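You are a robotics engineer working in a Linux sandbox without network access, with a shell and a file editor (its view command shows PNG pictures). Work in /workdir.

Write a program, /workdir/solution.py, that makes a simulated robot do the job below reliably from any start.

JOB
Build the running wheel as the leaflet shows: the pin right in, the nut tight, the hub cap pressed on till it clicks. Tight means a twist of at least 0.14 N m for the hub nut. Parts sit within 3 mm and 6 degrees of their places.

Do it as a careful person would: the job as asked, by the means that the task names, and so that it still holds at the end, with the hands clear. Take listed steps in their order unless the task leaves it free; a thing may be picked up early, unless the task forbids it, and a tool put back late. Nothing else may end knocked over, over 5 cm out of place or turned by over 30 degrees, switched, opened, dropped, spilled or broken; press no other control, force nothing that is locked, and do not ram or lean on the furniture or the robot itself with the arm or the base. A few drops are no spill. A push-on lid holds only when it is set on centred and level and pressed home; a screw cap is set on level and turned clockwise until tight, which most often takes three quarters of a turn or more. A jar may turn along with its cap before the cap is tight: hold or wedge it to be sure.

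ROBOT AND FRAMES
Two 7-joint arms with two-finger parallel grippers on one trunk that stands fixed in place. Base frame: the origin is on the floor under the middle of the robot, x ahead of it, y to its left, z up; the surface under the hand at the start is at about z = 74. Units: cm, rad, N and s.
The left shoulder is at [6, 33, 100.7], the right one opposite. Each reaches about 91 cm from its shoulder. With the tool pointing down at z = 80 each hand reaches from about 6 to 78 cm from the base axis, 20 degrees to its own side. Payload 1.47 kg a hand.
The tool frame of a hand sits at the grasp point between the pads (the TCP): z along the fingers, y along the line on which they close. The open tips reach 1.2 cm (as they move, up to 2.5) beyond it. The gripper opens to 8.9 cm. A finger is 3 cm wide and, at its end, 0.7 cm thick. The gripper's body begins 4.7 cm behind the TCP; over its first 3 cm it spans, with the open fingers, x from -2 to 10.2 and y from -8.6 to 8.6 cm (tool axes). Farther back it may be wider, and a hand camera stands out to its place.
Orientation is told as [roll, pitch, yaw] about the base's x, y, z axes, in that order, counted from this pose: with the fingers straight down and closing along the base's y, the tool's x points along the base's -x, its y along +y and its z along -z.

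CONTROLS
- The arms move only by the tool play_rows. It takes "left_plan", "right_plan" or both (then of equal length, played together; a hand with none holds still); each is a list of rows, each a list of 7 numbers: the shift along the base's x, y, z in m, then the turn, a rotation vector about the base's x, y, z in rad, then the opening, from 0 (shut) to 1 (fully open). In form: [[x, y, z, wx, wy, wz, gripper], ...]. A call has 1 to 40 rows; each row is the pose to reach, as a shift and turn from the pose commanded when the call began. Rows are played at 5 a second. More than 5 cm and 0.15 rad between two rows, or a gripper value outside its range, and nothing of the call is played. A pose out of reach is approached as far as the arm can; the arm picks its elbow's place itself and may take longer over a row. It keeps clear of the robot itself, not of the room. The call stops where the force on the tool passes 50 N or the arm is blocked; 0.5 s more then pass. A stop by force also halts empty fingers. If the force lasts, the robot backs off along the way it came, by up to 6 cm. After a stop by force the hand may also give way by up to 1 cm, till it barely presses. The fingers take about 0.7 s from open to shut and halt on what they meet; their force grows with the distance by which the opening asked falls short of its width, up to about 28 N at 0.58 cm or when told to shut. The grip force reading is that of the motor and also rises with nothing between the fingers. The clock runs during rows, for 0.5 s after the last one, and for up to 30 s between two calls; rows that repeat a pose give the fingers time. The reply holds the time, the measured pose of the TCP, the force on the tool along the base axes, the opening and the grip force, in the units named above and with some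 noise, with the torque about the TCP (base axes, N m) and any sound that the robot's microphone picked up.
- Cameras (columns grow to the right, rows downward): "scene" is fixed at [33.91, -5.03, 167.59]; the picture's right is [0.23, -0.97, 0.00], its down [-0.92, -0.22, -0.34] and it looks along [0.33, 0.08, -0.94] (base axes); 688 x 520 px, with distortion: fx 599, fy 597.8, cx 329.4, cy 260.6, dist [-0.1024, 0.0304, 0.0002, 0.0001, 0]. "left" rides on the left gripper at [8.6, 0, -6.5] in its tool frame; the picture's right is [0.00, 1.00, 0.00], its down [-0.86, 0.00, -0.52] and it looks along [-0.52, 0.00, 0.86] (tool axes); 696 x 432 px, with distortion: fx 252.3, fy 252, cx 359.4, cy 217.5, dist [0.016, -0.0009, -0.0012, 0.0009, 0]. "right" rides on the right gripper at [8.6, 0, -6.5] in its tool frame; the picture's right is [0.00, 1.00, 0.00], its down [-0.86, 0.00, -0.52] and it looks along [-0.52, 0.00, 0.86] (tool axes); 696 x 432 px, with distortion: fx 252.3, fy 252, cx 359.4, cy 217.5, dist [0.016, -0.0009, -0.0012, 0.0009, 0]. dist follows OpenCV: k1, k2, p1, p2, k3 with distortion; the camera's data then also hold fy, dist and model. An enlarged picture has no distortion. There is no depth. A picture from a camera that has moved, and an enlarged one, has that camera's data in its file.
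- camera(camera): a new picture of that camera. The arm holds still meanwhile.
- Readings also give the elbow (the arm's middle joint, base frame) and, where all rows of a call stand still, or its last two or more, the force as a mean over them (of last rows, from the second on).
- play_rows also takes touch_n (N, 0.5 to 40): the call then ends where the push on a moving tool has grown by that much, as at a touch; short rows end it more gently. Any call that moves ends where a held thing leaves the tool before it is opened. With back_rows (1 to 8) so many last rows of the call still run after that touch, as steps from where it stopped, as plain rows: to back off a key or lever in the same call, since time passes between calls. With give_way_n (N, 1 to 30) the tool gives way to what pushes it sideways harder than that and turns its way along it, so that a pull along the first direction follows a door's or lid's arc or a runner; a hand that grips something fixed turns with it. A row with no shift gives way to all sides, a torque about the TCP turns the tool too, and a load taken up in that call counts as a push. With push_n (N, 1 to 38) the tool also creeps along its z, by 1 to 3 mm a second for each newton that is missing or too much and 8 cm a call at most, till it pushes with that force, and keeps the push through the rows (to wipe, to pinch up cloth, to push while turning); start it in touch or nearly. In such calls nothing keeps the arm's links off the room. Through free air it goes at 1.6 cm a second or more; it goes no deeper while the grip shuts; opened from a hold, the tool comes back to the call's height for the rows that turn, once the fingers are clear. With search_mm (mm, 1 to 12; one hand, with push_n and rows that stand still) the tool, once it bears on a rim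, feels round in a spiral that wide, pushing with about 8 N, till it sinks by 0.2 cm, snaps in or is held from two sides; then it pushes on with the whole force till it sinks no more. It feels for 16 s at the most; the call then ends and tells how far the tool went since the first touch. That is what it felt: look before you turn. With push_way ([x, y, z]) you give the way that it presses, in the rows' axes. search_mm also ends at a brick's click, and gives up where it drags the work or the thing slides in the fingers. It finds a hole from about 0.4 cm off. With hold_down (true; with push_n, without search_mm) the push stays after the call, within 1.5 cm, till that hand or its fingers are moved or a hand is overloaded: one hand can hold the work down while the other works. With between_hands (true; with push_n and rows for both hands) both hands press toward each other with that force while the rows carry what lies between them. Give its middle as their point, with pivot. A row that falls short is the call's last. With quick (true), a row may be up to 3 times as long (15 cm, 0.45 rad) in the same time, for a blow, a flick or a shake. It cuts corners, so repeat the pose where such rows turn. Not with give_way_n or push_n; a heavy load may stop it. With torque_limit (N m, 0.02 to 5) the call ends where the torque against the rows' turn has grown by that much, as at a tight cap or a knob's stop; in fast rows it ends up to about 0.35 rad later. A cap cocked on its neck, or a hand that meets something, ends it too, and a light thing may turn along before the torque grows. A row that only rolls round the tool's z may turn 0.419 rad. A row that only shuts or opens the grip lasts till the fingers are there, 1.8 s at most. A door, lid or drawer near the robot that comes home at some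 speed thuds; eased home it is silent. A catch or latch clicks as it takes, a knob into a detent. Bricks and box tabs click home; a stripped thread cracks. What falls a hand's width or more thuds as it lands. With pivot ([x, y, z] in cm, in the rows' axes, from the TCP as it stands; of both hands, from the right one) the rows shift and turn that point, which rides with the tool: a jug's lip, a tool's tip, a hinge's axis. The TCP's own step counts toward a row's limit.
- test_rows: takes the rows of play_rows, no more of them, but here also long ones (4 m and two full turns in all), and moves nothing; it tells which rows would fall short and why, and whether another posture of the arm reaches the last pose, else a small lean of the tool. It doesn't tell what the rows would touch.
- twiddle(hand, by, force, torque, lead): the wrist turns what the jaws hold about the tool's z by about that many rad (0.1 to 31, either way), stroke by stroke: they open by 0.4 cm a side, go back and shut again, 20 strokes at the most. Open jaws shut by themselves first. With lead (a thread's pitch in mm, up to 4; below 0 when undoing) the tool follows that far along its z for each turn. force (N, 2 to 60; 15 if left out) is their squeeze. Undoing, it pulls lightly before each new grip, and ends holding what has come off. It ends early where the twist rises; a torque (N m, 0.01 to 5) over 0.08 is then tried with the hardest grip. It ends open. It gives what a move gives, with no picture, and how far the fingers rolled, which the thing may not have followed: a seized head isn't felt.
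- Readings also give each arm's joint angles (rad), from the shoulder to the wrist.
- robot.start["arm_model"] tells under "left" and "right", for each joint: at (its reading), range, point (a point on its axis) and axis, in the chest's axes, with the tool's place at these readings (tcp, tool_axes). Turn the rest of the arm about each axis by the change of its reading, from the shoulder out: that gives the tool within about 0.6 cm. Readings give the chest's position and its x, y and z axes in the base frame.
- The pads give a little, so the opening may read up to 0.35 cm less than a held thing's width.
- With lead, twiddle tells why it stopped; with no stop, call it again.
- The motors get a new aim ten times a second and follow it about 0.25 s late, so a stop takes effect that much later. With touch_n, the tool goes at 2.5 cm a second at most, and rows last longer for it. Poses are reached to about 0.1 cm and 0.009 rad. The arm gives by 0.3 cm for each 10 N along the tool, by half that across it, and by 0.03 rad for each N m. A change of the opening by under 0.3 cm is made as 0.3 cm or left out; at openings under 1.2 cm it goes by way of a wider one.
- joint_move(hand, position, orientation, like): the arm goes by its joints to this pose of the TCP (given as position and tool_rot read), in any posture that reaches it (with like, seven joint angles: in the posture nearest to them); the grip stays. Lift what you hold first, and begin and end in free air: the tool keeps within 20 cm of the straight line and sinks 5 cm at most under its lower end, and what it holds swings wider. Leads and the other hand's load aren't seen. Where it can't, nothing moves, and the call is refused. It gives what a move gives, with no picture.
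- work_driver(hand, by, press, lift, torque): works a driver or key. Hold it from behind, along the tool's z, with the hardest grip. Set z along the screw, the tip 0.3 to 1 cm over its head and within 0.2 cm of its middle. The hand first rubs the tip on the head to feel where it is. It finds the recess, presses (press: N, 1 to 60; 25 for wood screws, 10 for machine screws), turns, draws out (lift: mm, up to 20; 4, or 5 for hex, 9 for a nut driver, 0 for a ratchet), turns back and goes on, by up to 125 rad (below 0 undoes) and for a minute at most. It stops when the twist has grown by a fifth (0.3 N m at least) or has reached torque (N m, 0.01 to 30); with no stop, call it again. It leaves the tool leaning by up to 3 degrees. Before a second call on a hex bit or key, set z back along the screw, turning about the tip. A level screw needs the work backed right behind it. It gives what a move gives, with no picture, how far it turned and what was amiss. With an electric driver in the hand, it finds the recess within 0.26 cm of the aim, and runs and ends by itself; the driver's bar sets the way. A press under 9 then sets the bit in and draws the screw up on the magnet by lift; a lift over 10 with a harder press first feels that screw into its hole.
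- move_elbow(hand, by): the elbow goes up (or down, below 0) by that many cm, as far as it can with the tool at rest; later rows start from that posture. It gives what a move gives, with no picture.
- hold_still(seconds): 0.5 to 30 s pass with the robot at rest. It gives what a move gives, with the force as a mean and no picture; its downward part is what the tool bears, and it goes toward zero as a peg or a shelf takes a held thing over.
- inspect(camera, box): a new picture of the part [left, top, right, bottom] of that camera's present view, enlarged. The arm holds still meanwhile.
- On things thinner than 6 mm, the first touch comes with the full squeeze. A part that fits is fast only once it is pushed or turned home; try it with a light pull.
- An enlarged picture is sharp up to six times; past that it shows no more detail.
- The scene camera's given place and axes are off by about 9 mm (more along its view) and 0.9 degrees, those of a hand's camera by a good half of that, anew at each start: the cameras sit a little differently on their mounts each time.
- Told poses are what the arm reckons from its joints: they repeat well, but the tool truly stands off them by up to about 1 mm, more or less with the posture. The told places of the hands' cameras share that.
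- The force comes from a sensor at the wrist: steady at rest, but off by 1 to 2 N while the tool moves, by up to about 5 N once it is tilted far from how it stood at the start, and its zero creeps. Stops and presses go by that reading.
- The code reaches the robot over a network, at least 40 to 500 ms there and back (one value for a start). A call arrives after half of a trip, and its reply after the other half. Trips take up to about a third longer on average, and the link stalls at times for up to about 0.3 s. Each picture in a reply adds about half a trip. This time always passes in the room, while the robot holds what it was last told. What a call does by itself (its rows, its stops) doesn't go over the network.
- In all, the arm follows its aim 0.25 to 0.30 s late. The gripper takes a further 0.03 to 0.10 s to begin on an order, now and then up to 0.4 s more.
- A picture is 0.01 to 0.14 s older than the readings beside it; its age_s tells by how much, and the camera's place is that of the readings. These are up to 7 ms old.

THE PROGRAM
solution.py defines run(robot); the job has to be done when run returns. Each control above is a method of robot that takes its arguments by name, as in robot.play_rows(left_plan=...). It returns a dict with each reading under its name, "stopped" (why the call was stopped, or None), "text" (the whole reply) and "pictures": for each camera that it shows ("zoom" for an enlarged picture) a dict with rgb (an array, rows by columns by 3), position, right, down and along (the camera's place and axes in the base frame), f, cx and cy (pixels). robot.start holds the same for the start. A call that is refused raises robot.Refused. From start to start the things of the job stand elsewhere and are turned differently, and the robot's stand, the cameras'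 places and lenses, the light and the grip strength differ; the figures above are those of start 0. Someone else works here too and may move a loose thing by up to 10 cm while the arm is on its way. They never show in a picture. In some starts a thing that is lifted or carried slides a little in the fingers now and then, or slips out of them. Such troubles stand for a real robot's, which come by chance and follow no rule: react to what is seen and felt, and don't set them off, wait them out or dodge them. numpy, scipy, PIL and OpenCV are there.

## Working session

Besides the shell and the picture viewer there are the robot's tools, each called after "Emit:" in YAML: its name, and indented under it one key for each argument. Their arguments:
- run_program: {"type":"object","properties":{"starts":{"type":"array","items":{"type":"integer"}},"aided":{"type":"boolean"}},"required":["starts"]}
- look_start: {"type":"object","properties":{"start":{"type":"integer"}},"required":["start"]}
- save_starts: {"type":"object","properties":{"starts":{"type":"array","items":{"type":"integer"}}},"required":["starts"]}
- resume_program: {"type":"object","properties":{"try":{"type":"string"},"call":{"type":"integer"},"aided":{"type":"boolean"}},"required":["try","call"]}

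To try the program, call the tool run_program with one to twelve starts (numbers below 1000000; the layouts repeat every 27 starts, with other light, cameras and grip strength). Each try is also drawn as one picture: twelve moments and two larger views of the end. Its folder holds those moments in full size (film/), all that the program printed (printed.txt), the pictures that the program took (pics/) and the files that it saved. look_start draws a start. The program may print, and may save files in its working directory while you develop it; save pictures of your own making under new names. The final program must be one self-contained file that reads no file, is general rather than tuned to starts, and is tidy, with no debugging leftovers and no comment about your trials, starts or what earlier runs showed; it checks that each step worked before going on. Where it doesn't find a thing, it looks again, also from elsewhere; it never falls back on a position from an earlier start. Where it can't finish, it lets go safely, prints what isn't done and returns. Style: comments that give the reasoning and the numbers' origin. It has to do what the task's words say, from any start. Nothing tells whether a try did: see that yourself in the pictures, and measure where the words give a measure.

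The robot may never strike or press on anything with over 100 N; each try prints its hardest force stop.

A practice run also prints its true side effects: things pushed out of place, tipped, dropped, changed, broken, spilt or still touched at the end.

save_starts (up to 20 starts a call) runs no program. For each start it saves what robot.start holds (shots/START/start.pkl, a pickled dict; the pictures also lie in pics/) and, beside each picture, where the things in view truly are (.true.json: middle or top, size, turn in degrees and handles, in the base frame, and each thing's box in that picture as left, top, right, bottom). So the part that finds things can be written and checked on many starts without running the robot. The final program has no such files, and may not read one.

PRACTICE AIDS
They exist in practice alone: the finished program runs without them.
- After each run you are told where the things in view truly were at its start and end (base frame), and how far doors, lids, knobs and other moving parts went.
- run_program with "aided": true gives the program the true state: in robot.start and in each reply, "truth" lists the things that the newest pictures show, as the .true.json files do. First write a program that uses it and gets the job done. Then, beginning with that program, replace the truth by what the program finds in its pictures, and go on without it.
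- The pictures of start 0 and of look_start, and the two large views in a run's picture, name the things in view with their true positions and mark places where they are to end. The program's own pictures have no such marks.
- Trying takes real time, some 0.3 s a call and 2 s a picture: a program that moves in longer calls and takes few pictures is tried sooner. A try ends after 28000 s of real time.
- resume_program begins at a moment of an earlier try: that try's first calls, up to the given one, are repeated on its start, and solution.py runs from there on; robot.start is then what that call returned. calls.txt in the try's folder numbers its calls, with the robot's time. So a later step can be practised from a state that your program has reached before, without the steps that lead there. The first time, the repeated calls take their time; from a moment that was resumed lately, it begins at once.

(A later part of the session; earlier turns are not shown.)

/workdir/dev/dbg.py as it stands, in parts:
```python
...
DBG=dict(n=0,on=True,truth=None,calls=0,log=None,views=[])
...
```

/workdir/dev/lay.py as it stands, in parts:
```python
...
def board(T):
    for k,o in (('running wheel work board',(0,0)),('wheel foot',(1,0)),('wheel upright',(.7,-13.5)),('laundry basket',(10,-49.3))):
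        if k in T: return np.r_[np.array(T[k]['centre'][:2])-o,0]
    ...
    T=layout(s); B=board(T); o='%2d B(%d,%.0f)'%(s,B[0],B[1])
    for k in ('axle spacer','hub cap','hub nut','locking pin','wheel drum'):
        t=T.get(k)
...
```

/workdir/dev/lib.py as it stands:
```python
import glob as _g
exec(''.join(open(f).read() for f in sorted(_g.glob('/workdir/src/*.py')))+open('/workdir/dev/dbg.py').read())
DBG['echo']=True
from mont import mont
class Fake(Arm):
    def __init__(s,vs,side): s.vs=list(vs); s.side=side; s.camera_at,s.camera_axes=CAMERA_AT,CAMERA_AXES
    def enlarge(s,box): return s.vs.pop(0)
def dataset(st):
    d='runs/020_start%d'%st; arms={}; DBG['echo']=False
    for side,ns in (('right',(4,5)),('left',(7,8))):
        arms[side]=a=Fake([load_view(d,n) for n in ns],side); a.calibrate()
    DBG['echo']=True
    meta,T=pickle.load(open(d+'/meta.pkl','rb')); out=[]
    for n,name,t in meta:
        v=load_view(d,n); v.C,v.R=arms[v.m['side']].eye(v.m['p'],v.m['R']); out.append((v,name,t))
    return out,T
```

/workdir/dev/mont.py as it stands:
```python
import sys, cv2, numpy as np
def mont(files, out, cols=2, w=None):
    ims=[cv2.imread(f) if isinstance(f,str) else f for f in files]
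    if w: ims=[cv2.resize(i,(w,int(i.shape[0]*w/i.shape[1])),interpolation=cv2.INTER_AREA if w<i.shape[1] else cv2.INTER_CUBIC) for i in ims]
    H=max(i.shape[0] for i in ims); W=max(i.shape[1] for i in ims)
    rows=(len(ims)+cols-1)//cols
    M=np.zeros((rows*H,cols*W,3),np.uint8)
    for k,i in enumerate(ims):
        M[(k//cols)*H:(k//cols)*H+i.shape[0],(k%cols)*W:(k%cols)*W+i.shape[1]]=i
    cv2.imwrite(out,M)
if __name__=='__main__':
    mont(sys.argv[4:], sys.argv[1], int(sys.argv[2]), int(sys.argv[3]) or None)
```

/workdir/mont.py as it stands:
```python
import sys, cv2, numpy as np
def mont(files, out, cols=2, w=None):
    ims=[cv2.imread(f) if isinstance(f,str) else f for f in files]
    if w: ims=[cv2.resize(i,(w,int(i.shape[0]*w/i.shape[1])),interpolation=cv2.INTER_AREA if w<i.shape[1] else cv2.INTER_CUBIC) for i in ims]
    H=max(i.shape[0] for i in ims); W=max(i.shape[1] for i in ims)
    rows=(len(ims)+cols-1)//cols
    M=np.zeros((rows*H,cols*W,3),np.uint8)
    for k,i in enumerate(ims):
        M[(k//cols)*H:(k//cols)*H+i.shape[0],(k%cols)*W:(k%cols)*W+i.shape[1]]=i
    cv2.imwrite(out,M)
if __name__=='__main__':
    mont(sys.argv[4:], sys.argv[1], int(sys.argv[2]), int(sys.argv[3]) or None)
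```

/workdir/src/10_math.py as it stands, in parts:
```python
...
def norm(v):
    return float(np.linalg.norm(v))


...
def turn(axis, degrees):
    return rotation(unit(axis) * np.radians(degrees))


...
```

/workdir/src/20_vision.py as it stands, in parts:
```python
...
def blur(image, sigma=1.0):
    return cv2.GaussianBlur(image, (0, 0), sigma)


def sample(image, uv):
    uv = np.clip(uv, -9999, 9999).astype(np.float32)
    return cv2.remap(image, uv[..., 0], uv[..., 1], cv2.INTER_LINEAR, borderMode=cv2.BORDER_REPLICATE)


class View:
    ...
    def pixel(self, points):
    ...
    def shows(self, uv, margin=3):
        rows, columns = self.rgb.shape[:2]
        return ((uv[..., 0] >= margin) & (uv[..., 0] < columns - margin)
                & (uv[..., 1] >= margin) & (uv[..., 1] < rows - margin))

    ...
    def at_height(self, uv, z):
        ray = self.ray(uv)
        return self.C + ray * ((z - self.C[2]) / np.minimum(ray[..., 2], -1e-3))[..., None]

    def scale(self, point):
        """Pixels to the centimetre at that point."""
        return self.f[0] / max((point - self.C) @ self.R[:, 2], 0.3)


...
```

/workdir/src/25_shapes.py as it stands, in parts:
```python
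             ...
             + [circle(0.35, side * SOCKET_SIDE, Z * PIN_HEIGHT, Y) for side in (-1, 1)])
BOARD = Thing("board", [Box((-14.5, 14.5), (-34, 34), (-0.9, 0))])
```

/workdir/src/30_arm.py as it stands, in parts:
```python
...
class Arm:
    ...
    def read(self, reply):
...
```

```bash
cd /workdir; cat > src/27_colour.py <<'E'


# ---------------------------------------------------------------- finding things by their colour

CELL = 0.1      # cm to a pixel of a top view


def board_like(rgb):
    """The board is a dull green; the table is warm in hue and about twice as bright in red."""
    r, g, b = rgb.transpose(2, 0, 1)
    return (r < 1.05 * g) & (r > 0.72 * g) & (b < 1.1 * g) & (r < 0.7 * np.percentile(r, 92))


def coloured(view, name):
    """The pixels that have this part's colour. Light and exposure differ from picture to picture, so colours
    are taken as multiples of the board's, or failing that of the table's, which is (2.2, 1.7, 1.45) boards."""
    rgb = blur(view.rgb, 0.7)
    board = board_like(rgb)
    if name == "board":
        return board & (rgb[..., 1] < 1.35 * np.median(rgb[board][:, 1])) if board.any() else board
    if name == "spacer":    # black: darker than what lies round it, without the green of a shadow on the board
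        small = cv2.resize(rgb, None, fx=0.25, fy=0.25, interpolation=cv2.INTER_AREA).astype(np.uint8)
        size = 2 * int(0.5 * view.scale(view.at_height(np.array(rgb.shape[1::-1]) / 2, TABLE_Z))) + 3
        r, g, b = (rgb / np.maximum(cv2.resize(cv2.medianBlur(small, min(size, 99)), rgb.shape[1::-1]), 1)).T
        return ((g < 0.62) | ((g < 1) & (r > 1.07 * g) & (b > 1.02 * g))).T
    light = np.median(rgb[board], 0) if board.mean() > 0.1 else np.median(rgb, (0, 1)) / [2.2, 1.7, 1.45]
    r, g, b = (rgb / light).transpose(2, 0, 1)
    if name in ("pin", "bearing"):
        return (r > 1.1) & (g < 0.55 * r)
    if name in ("cap", "drum"):
        return (g > 1.2) & (g > 1.07 * r) & (b > 1.05 * r)
    if name == "nut":
        return (g > 0.7) & (b < 0.42 * g)
    if name == "washer":
        return (b > 1.7) & (b > 0.93 * r) & (g < 1.05 * r)
    return (r > 1.15 * g) & (g > 1.1) & (b > 0.45 * g) & (b < 0.8 * g)      # beech wood


def patches(views, name, z, low, high):
    """The patches of a part's colour between two corners, as seen from above at height z:
    for each its middle, its area in cm2, its length and the direction of that length."""
    grid = np.stack(np.meshgrid(np.arange(low[0], high[0], CELL), np.arange(low[1], high[1], CELL), [z]), -1)[:, :, 0]
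    mask = np.zeros(grid.shape[:2], bool)
    for view in views:
        uv = view.pixel(grid)
        mask |= (sample(coloured(view, name).astype(np.float32), uv) > 0.5) & view.shows(uv)
    mask = cv2.morphologyEx(mask.astype(np.uint8), cv2.MORPH_OPEN, np.ones((2, 2) if name != "board" else (15, 15)))
    dbg_mask(name, mask)  #DBG
    count, labels, stats, _ = cv2.connectedComponentsWithStats(cv2.morphologyEx(mask, cv2.MORPH_CLOSE, np.ones((3, 3))))
    for k in np.flatnonzero(stats[1:, 4] * CELL ** 2 > 0.5) + 1:
        middle, sides, degrees = cv2.minAreaRect(np.argwhere(labels == k)[:, ::-1].astype(np.float32))
        yield (np.r_[np.array(low) + CELL * np.array(middle), z], stats[k, 4] * CELL ** 2, CELL * max(sides),
               turn(Z, degrees + 90 * (sides[1] > sides[0])) @ X)
E
cat >> dev/dbg.py <<'E'
def dbg_mask(name,mask): DBG['mask']=mask
E
sed -i 's/^BOARD = Thing/TABLE_Z = 74.0\nBOARD = Thing/' src/25_shapes.py
cat > dev/t.py <<'E'
exec(open('/workdir/dev/lib.py').read())
fs=[]
for st in (27,32,41,42,43,53):
    D,T=dataset(st); V=[d[0] for d in D[:4]]; print(st)
    for name in ('board','foot','drum','washer','bearing','nut','cap','spacer'):
        z=dict(board=74.9,foot=76.5,drum=78).get(name,75.7); out=[]; M=0
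        for vs in [V] if name in('board','foot','drum') else [[v] for v in V]:
            out+=list(patches(vs,name,z,(25,-45),(95,55))); M=M|DBG['mask']
        tr=[t for t in T if name in t['name'] or (name,t['name']) in(('foot','wheel upright'),('bearing','locking pin'))]
        s=''
        for c,a,l,d in out:
            e=min(norm((c-t['centre']-(3.1*turn(Z,t['yaw'])@X if 'pin' in t['name'] else 0))[:2]) for t in tr)
            if e<2: s+=' [%.1f a%.1f l%.1f]'%(e,a,l)
        print('  ',name,s,'| false:',[(round(a,1),round(l,1)) for c,a,l,d in out if min(norm((c-t['centre'])[:2]) for t in tr)>3.6 and (a<8 and l<4 and z==75.7 and c[1]>-33 and c[0]<86 or a>30 and z!=75.7)].__repr__().replace('np.float64',''))
        if st in(27,42,53): f='v/m%d%s.png'%(st,name); cv2.imwrite(f,M.T[::-1,::-1]*200+30); fs.append(f)
mont(fs,'v/a.png',8,250)
E
rm -f v/a.png; python3 dev/t.py
```

```text
27
   board  [0.1 a1320.7 l67.7] | false: []
   foot  [0.4 a54.1 l14.8] [0.1 a191.7 l15.6] | false: [((31.2), 26.0), ((56.2), 25.3), ((50.7), 14.5)]
   drum  [0.5 a235.8 l20.8] | false: []
   washer  [0.1 a4.9 l2.6] [0.2 a4.8 l2.5] | false: [((6.3), 3.9), ((0.5), 0.7)]
   bearing  [0.2 a3.4 l2.1] [0.1 a1.7 l1.8] [0.2 a1.4 l1.7] | false: [((0.9), 1.9)]
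   nut  [0.1 a7.9 l3.2] [0.2 a6.6 l3.2] | false: [((5.1), 3.9)]
   cap  [0.1 a2.6 l1.8] | false: []
   spacer  [0.5 a2.6 l1.9] | false: [((0.5), 2.2), ((0.6), 2.7), ((0.5), 1.6), ((1.7), 3.0), ((0.7), 2.2), ((0.6), 0.8), ((0.9), 2.2), ((3.2), 2.1), ((1.1), 1.8), ((0.5), 2.3), ((1.0), 2.7), ((1.7), 2.3), ((0.7), 1.2), ((0.9), 2.1), ((1.1), 1.9), ((1.1), 2.1), ((1.1), 2.4), ((0.8), 1.3), ((2.6), 3.4), ((0.6), 1.7), ((0.9), 1.6), ((3.1), 3.1)]
32
   board  [0.2 a1294.1 l67.8] | false: [((41.5), 10.0)]
   foot  [0.4 a53.7 l14.8] [0.2 a200.5 l15.9] | false: [((66.8), 44.3), ((39.0), 44.1), ((76.2), 20.1), ((43.3), 43.1), ((119.9), 26.9), ((30.2), 27.2)]
   drum  [0.6 a220.7 l19.2] | false: []
   washer  [0.1 a4.5 l2.6] [0.2 a4.8 l2.5] | false: [((0.5), 0.7)]
   bearing  [0.1 a3.6 l2.4] [0.0 a1.7 l1.8] [0.2 a1.3 l1.7] | false: [((2.0), 3.3)]
   nut  [0.4 a5.4 l3.2] [0.1 a7.5 l3.1] | false: [((4.2), 3.8)]
   cap  [0.3 a1.7 l1.6] | false: [((2.8), 2.2), ((2.8), 2.3)]
   spacer  [0.7 a0.9 l1.6] [0.2 a3.0 l2.0] | false: [((2.4), 3.1), ((0.7), 2.4), ((0.6), 0.8), ((1.6), 3.3), ((1.6), 2.6), ((0.6), 1.4), ((6.1), 3.9), ((2.8), 3.4), ((0.7), 3.0), ((0.7), 1.9), ((2.8), 3.3), ((0.9), 2.1), ((0.6), 0.8), ((1.8), 2.7), ((1.6), 3.6), ((1.2), 3.2), ((0.5), 0.7), ((4.1), 2.3), ((0.7), 3.5), ((1.2), 1.9), ((0.8), 2.6), ((0.9), 2.6), ((1.5), 1.9), ((0.6), 1.1), ((2.2), 3.4), ((0.8), 2.3), ((1.4), 2.5), ((1.2), 2.1), ((1.1), 2.5), ((0.9), 1.7), ((0.8), 2.5), ((1.2), 3.1), ((4.1), 3.5)]
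41
   board  [0.2 a1303.1 l67.6] | false: []
   foot  [0.4 a54.3 l14.9] [0.2 a195.3 l15.6] | false: [((31.3), 12.8)]
   drum  [1.0 a188.4 l20.8] | false: []
   washer  [1.0 a0.5 l1.8] [0.2 a4.4 l2.5] | false: [((1.1), 3.5), ((0.5), 0.7)]
   bearing  [0.2 a3.2 l2.1] [0.1 a1.6 l1.8] [0.2 a1.3 l1.7] | false: [((1.4), 3.2)]
   nut  [0.1 a7.5 l3.1] | false: [((4.4), 3.7)]
   cap  [0.2 a2.6 l1.8] | false: []
   spacer  [0.4 a2.5 l1.8] | false: [((1.0), 2.4), ((0.5), 2.2), ((0.5), 2.5), ((0.6), 0.8), ((1.4), 2.1), ((0.6), 1.6), ((1.0), 1.9), ((0.5), 1.4), ((0.6), 1.8), ((0.5), 1.2), ((3.2), 2.3), ((1.1), 1.9), ((1.0), 2.9), ((1.0), 1.3), ((1.0), 2.0), ((0.6), 2.1), ((0.7), 1.8), ((1.0), 1.9), ((0.8), 2.2), ((1.0), 2.1), ((1.0), 1.5), ((0.9), 1.7), ((1.6), 3.8)]
42
   board  [0.3 a1335.1 l67.9] | false: []
   foot  [0.3 a53.5 l14.9] [0.3 a195.1 l15.7] | false: []
   drum  [0.8 a173.0 l18.4] | false: []
   washer  [0.2 a4.8 l2.5] [0.2 a4.9 l2.5] | false: [((1.1), 3.0), ((2.3), 2.5), ((0.9), 2.1), ((0.5), 0.7)]
   bearing  [0.3 a3.1 l2.1] [0.3 a1.5 l1.7] [0.2 a1.2 l1.7] | false: []
   nut  [0.1 a6.3 l3.1] | false: [((5.0), 3.9)]
   cap  [0.2 a2.0 l1.5] | false: [((0.8), 3.2)]
   spacer  [1.0 a2.6 l2.0] [0.9 a2.7 l2.0] | false: [((0.9), 3.1), ((0.9), 2.5), ((1.1), 2.6), ((0.6), 0.8), ((1.0), 1.5), ((1.8), 3.3), ((1.2), 2.8), ((3.6), 2.5), ((1.1), 2.0), ((0.7), 1.5), ((0.7), 1.2), ((1.2), 2.8), ((2.3), 3.4), ((0.8), 1.9), ((2.6), 3.5), ((0.9), 1.9), ((4.3), 3.7)]
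43
   board  [0.2 a1261.4 l67.6] | false: []
   foot  [0.4 a52.4 l14.8] [0.0 a182.9 l15.4] | false: [((30.5), 21.5), ((71.8), 19.8)]
   drum  [0.8 a39.4 l20.5] [1.3 a146.0 l15.9] | false: []
   washer  [0.2 a4.6 l2.5] [0.2 a4.7 l2.5] | false: []
   bearing  [0.1 a2.9 l1.9] [0.1 a1.2 l1.7] [0.4 a3.2 l2.1] [0.2 a1.0 l1.7] | false: []
   nut  [0.1 a7.1 l3.0] | false: [((4.1), 3.7)]
   cap  [0.1 a2.1 l1.6] | false: []
   spacer  [0.5 a2.3 l1.8] | false: [((0.7), 3.5), ((0.6), 2.9), ((0.6), 3.0), ((0.6), 2.6), ((1.3), 3.1), ((0.6), 0.8), ((1.9), 3.4), ((0.7), 2.9), ((3.4), 3.8), ((1.2), 2.1), ((3.3), 2.9), ((1.1), 2.0), ((0.9), 1.7), ((4.3), 3.2), ((0.5), 1.8), ((0.9), 1.4), ((1.0), 2.0)]
53
   board  [0.3 a1280.4 l67.7] | false: []
   foot  [0.3 a52.5 l14.8] [0.0 a184.8 l15.6] | false: []
   drum  [0.9 a32.5 l20.6] [1.5 a135.8 l14.6] | false: []
   washer  [0.2 a4.7 l2.5] [0.2 a4.7 l2.5] | false: []
   bearing  [0.2 a3.5 l2.1] [0.1 a1.2 l1.7] [0.2 a1.0 l1.6] | false: []
   nut  [0.4 a7.1 l3.0] [0.4 a7.1 l3.0] | false: [((3.9), 3.6)]
   cap  [0.1 a1.5 l1.6] | false: []
   spacer  [0.3 a2.5 l1.9] | false: [((0.6), 2.8), ((0.6), 0.8), ((1.9), 3.4), ((1.9), 3.7), ((0.7), 3.3), ((1.0), 2.0), ((0.9), 2.1), ((0.6), 1.6), ((0.5), 2.0), ((0.8), 1.3), ((1.0), 1.9), ((1.3), 1.7)]
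```

View /workdir/v/a.png

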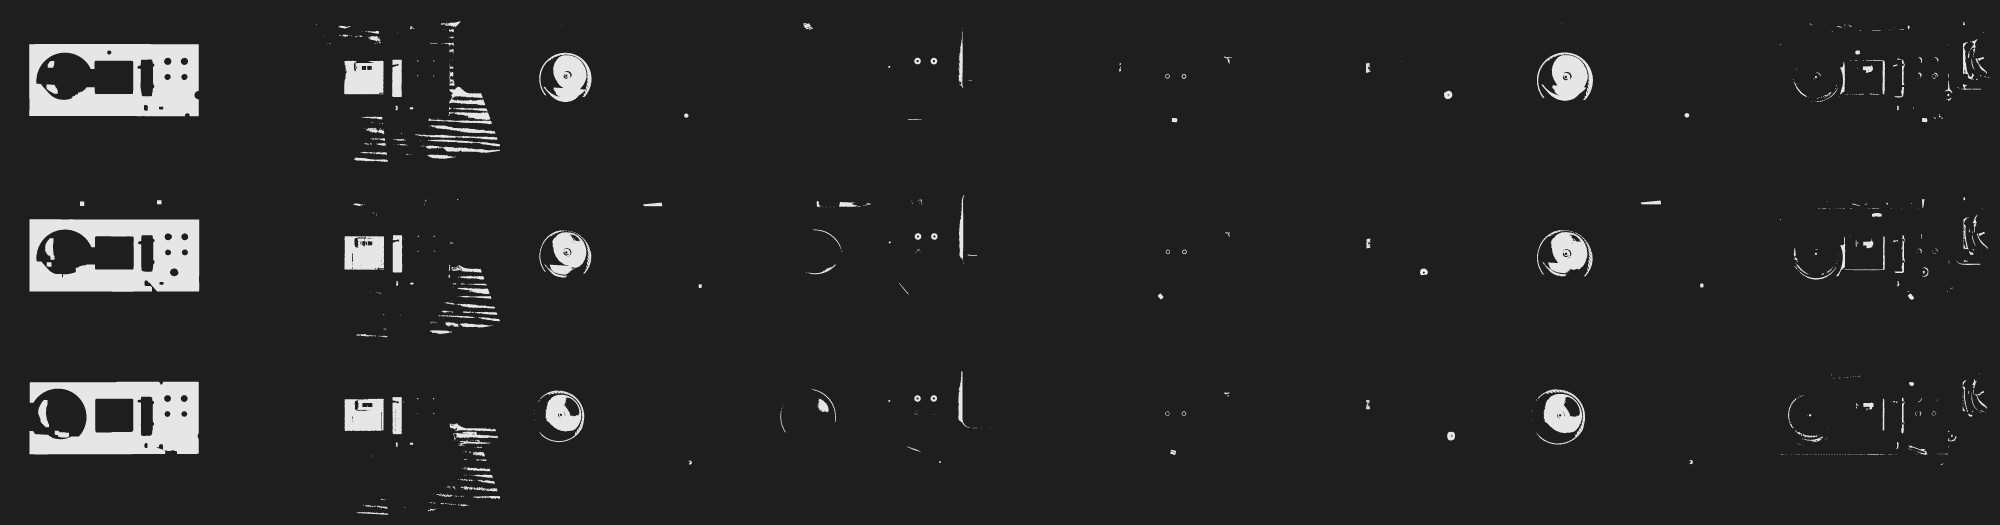

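```bash
cd /workdir; cat > src/27_colour.py <<'E'


# ---------------------------------------------------------------- finding things by their colour

CELL = 0.1      # cm to a pixel of a top view

# What each thing's patch of colour is like from above: its area (cm2), its length, its height over the
# table, and the width of specks and of gaps that do not count (cm).
PATCH = {"board": (1300, 68, 0.9, 1.5, 0.3), "foot": (192, 15.5, 2.5, 0.8, 0.3), "upright": (53, 14.8, 3.0, 0.8, 0.3),
         "drum": (230, 20, 4.0, 0.3, 2.0), "pin": (3.3, 2.1, 1.5, 0.5, 0.3), "washer": (4.7, 2.55, 2.0, 0.4, 0.3),
         "spacer": (2.4, 1.8, 1.5, 0.4, 0.3), "bearing": (1.4, 1.75, 2.3, 0.1, 0.3), "nut": (7.0, 3.1, 1.8, 0.4, 0.3),
         "cap": (2.6, 1.8, 1.8, 0.3, 0.3)}


def coloured(view, name):
    """The pixels that have this thing's colour. Light and exposure differ from picture to picture, so colours
    are taken as multiples of the board's, or failing that of the table's, which is (2.2, 1.7, 1.45) boards."""
    rgb = blur(view.rgb, 0.7)
    r, g, b = rgb.transpose(2, 0, 1)
    board = (r < 1.05 * g) & (r > 0.72 * g) & (b < 1.1 * g) & (r < 0.7 * np.percentile(r, 92))    # dull green
    light = np.median(rgb[board], 0) if board.mean() > 0.1 else np.median(rgb, (0, 1)) / [2.2, 1.7, 1.45]
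    r, g, b = (rgb / light).transpose(2, 0, 1)
    if name == "board":
        return board & (g < 1.35)
    if name == "spacer":                                            # black, without a shadow's green
        return (g < 0.42) | ((g < 1) & (r > 1.07 * g) & (b > 0.99 * g))
    if name in ("pin", "bearing"):                                  # red head, red seal
        return (r > 1.1) & (g < 0.55 * r)
    if name in ("cap", "drum"):                                     # mint
        return (g > 1.2) & (g > r) & (b > 1.07 * r)
    if name == "nut":                                               # yellow
        return (g > 0.7) & (b < 0.42 * g)
    if name == "washer":                                            # white
        return (b > 1.8) & (b > 0.98 * g) & (g < 1.02 * r)
    return (r > 1.1 * g) & (g > 1.1) & (b > 0.45 * g) & (b < 0.8 * g)      # beech wood


def patches(views, name):
    """The patches on the table that could be this thing: for each how unlike it is, its middle, and the
    direction of its length. The views are laid over each other, as a big thing may fill more than one."""
    area, length, height, speck, gap = PATCH[name]
    grid = np.stack(np.meshgrid(np.arange(20, 100, CELL), np.arange(-45, 60, CELL), TABLE_Z + height), -1)[:, :, 0]
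    mask = np.zeros(grid.shape[:2], np.uint8)
    for view in views:
        if view.top is None:
            view.top = view.pixel(grid)
        uv = view.top + (view.pixel(grid[::50, ::50]) - view.top[::50, ::50]).mean() * 0 if False else view.pixel(grid)
        mask |= (sample(coloured(view, name).astype(np.float32), uv) > 0.5) & view.shows(uv)
    for operation, width in ((cv2.MORPH_OPEN, speck), (cv2.MORPH_CLOSE, gap)):
        mask = cv2.morphologyEx(mask, operation, cv2.getStructuringElement(cv2.MORPH_ELLIPSE, (round(width / CELL),) * 2))
    dbg_mask(name, mask)  #DBG
    _, labels, stats, _ = cv2.connectedComponentsWithStats(mask)
    misfit = np.abs(np.log(stats[:, 4] * CELL ** 2 / area))
    for k in np.flatnonzero(misfit[1:] < 1) + 1:
        middle, sides, degrees = cv2.minAreaRect(np.argwhere(labels == k)[:, ::-1].astype(np.float32))
        unlike = misfit[k] + 2 * abs(np.log((max(sides) + 1) * CELL / length))
        if unlike < 1.2:
            yield unlike, grid[round(middle[1]), round(middle[0])], turn(Z, degrees + 90 * (sides[1] > sides[0])) @ X
E
python3 - <<'E'
s=open('/workdir/src/27_colour.py').read()
a=s.index("        if view.top is None"); b=s.index("        mask |= ")
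s=s[:a]+"        uv = cv2.resize(view.pixel(coarse).astype(np.float32), mask.shape[::-1])\n"+s[b:]
s=s.replace('''    grid = np.stack(np.meshgrid(np.arange(20, 100, CELL), np.arange(-45, 60, CELL), TABLE_Z + height), -1)[:, :, 0]
    mask = np.zeros(grid.shape[:2], np.uint8)
''','''    corner = np.array([20, -45, TABLE_Z + height])      # of the 80 x 105 cm that the arms can reach
    coarse = corner + np.stack(np.meshgrid(np.arange(80) + 0.5, np.arange(105) + 0.5, 0), -1)[:, :, 0]
    mask = np.zeros((round(105 / CELL), round(80 / CELL)), np.uint8)
''')
s=s.replace("grid[round(middle[1]), round(middle[0])], turn","corner + CELL * np.r_[middle, 0], turn")
open('/workdir/src/27_colour.py','w').write(s)
E
cat > dev/t.py <<'E'
exec(open('/workdir/dev/lib.py').read())
for st in (27,32,41,42,43,53):
    D,T=dataset(st); V=[d[0] for d in D[:4]]; print(st); t0=time.time()
    for name in PATCH:
        out=[]
        for vs in [V] if name in('board','foot','drum','upright') else [[v] for v in V]: out+=list(patches(vs,name))
        tr=[t for t in T if name in t['name']]; s=''
        for u,c,d in sorted(out,key=lambda o:o[0]):
            e=min(norm((c-t['centre']-(3.1*turn(Z,t['yaw'])@X if 'pin' in t['name'] else 0))[:2]) for t in tr)
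            s+=' OK%.2f'%u if e<1.6 else ' x%.2f(%d,%d)'%(u,*c[:2])
        print('  ',name,s,end=';')
    print(round(time.time()-t0,1))
E
python3 dev/t.py
```

```text
27
   board  OK0.02;   foot  OK0.06;   upright  OK0.02 x0.90(57,-31) x1.05(48,-34);   drum  OK0.23;   pin  OK0.21;   washer  OK0.06 OK0.08;   spacer  OK0.31 x0.95(57,-6) x0.99(67,7) x1.06(85,-34) x1.17(58,-6);   bearing  OK0.10 OK0.29 x0.63(67,6);   nut  OK0.15 OK0.23 x0.89(67,7);   cap  OK0.08;0.7
32
   board  OK0.00;   foot  OK0.08;   upright  OK0.04 x0.15(48,-33) x0.47(58,-31);   drum  OK0.07;   pin  OK0.34;   washer  OK0.04 OK0.06 x0.98(61,-30);   spacer  OK0.36 x0.50(47,-6) x1.02(55,42) x1.05(30,42) x1.06(28,8) OK1.08 x1.12(57,-6) x1.17(53,8);   bearing  OK0.17 OK0.31;   nut  OK0.15 OK0.37 x0.91(67,7);   cap  x0.54(83,8) OK0.71 x0.71(82,13);0.7
41
   board  OK0.01;   foot  OK0.04;   upright  OK0.03 x0.94(57,-30);   drum  OK0.10;   pin  OK0.09;   washer  OK0.06 OK0.08;   spacer  x0.21(67,6) OK0.54 x0.64(59,-32) x1.01(46,-14);   bearing  OK0.09 OK0.24 x1.16(70,-35);   nut  OK0.15 x1.07(67,7);   cap  OK0.01;0.8
42
   board  OK0.03;   foot  OK0.04;   upright  OK0.04;   drum  OK0.18;   pin  OK0.14;   washer  OK0.04 OK0.05 x1.01(82,0);   spacer  x0.08(67,6) OK0.22 OK0.42 x1.11(46,-9);   bearing  OK0.23 OK0.25 x1.03(71,-36) x1.17(46,-9);   nut  OK0.12 x0.90(67,7);   cap  OK0.51;0.7
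43
   board  OK0.03;   foot  OK0.07;   upright  OK0.07 x0.96(59,-35) x1.05(39,-36);   drum  OK0.14;   pin  OK0.11 OK0.28;   washer  OK0.08 OK0.09 x1.02(73,25);   spacer  x0.03(73,6) x0.99(58,-14) x0.99(59,-13);   bearing  OK0.24 OK0.39 x0.74(77,-35) x0.97(58,-13);   nut  OK0.00 x1.02(72,7);   cap  OK0.40;0.8
53
   board  OK0.02;   foot  OK0.06;   upright  OK0.07;   drum  OK0.12;   pin  OK0.16;   washer  OK0.09 OK0.10;   spacer  x0.04(72,6) OK0.17;   bearing  OK0.24 OK0.42 x0.67(77,-35);   nut  OK0.00 OK0.08;   cap  OK0.51;0.7
```

```bash
cd /workdir; python3 - <<'E'
s=open('/workdir/src/27_colour.py').read()
s=s.replace("return (g < 0.42) | ((g < 1) & (r > 1.07 * g) & (b > 0.99 * g))","return (g < 0.42) | ((g < 1.1) & (r > 1.07 * g) & (b > 0.9 * g))")
s=s.replace("return (g > 1.2) & (g > r) & (b > 1.07 * r)","return (g > 0.6) & (g > np.where(g > 1.4, 1, 1.13) * r) & (b > 1.06 * r)")
open('/workdir/src/27_colour.py','w').write(s)
E
python3 dev/t.py | sed 's/board.*upright/ /; s/   */ /g'; cat > dev/t2.py <<'E'
exec(open('/workdir/dev/lib.py').read())
D,T=dataset(43); t=[t for t in T if 'spacer' in t['name']][0]; print(t['centre'])
for v,_,_ in D[:4]:
    u=v.pixel(np.array(t['centre'])).astype(int)
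    if v.shows(u): print(u); print(v.rgb[u[1]-8:u[1]+9:4,u[0]-8:u[0]+9:4].astype(int).reshape(5,-1))
E
python3 dev/t2.py
```

```text
27
 OK0.02 x0.90(57,-31) x1.05(48,-34); drum OK0.45; pin OK0.21; washer OK0.06 OK0.08; spacer OK0.34 x0.34(46,-14) x0.93(63,-19) x0.95(57,-6) x0.99(67,7) x1.17(58,-6); bearing OK0.10 OK0.29 x0.63(67,6); nut OK0.15 OK0.23 x0.89(67,7); cap OK0.17 x0.70(73,-36);0.8
32
 OK0.04 x0.15(48,-33) x0.47(58,-31); drum OK0.31; pin OK0.34; washer OK0.04 OK0.06 x0.98(61,-30); spacer OK0.21 x0.50(47,-6) x0.73(63,-19) x1.02(55,42) x1.05(30,42) x1.06(28,8) OK1.08 x1.12(57,-6); bearing OK0.17 OK0.31; nut OK0.15 OK0.37 x0.91(67,7); cap OK0.45;0.7
41
 OK0.03 x0.94(57,-30); drum OK0.44; pin OK0.09; washer OK0.06 OK0.08; spacer x0.21(67,6) OK0.49 x0.53(64,-18) x1.01(46,-14); bearing OK0.09 OK0.24 x1.16(70,-35); nut OK0.15 x1.07(67,7); cap OK0.56 x0.97(69,-40);0.8
42
 OK0.04; drum OK0.42; pin OK0.14; washer OK0.04 OK0.05 x1.01(82,0); spacer x0.08(67,6) OK0.17 OK0.31 x1.11(46,-9); bearing OK0.23 OK0.25 x1.03(71,-36) x1.17(46,-9); nut OK0.12 x0.90(67,7); cap OK0.28;0.7
43
 OK0.07 x0.96(59,-35) x1.05(39,-36); drum OK0.48; pin OK0.11 OK0.28; washer OK0.08 OK0.09 x1.02(73,25); spacer x0.03(73,6) OK0.26 x0.93(65,-31); bearing OK0.24 OK0.39 x0.74(77,-35) x0.97(58,-13); nut OK0.00 x1.02(72,7); cap OK0.34;0.8
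53
 OK0.07; drum OK0.47; pin OK0.16; washer OK0.09 OK0.10; spacer OK0.02 x0.04(72,6) x0.91(54,-14); bearing OK0.24 OK0.42 x0.67(77,-35); nut OK0.00 OK0.08; cap OK0.50 x1.13(73,-40);0.7
[83.9, -5.2, 74.6]
[204  14]
[[ 88  83  76  68  63  56  85  80  73  91  83  75 194 167 130]
 [ 46  40  34  14   8   3  13   8   2  91  84  76  83  70  57]
 [ 33  25  19  11   3   0  76  62  47  79  70  58  91  83  73]
 [ 87  82  75  38  27  16 106  85  60  95  84  70  87  81  73]
 [ 91  83  74  91  83  75  90  81  71  93  87  78  42  33  23]]
```

```bash
cd /workdir; sed -i 's/"drum": (230, 20,/"drum": (290, 21,/' src/27_colour.py; python3 - <<'E'
import json,glob
seen={}
for n in range(27):
    for c in ('scene','left','right'):
        T=json.load(open('shots/%d/pics/000_%s.true.json'%(n,c))); T=T if isinstance(T,list) else T['things']
        for t in T: seen.setdefault(t['name'],[]).append((n,t))
for k,v in seen.items(): print(k,len(v),{a:b for a,b in v[0][1].items() if a not in('name','box')} if not any(w in k for w in('washer','bearing','nut','cap','pin','spacer')) else '')
E
python3 mont.py v/a.png 2 800 shots/16/pics/000_scene.png shots/1/pics/000_scene.png
```

```text
wheel upright 81 {'centre': [63.7, -4.2, 79.8], 'size': [3.6, 14.6, 7.8], 'yaw': -90.0, 'tilt': 0, 'foot_top_z': [75.9, 83.7]}
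locking pin 81 
nylon washer 162 
axle spacer 81 
ball bearing 162 
wheel drum 81 {'centre': [64.1, 28.3, 78.0], 'size': [19.0, 19.0, 6.2], 'yaw': -91.0, 'tilt': 0, 'foot_top_z': [74.9, 81.1]}
hub nut 81 
hub cap 81 
blue t-shirt 21 {'centre': [73.3, -38.7, 77.5], 'corners': [[63.1, -33.8, 74.8], [78.3, -50.5, 75.4], [83.2, -43.3, 74.6], [66.2, -29.1, 75.1]], 'top_z': 85.3, 'own_corners': [[65.5, -39.4, 74.5], [72.7, -38.4, 74.5], [78.3, -48.8, 74.5], [67.9, -31.1, 74.5]], 'lies_open': 0.2, 'neck': [81.8, -41.1, 74.9]}
laundry basket 18 {'centre': [73.0, -40.0, 78.0], 'size': [25.0, 26.0, 8.0], 'yaw': -90.0, 'tilt': 0, 'foot_top_z': [74.0, 82.0]}
wheel foot 75 {'centre': [64.0, 9.3, 77.1], 'size': [15.0, 13.0, 4.4], 'yaw': -90.0, 'tilt': 0, 'foot_top_z': [74.9, 79.3]}
running wheel work board 75 {'centre': [63.0, 9.3, 75.1], 'size': [68.0, 29.0, 2.2], 'yaw': -90.0, 'tilt': 0, 'foot_top_z': [74.0, 76.2]}
```

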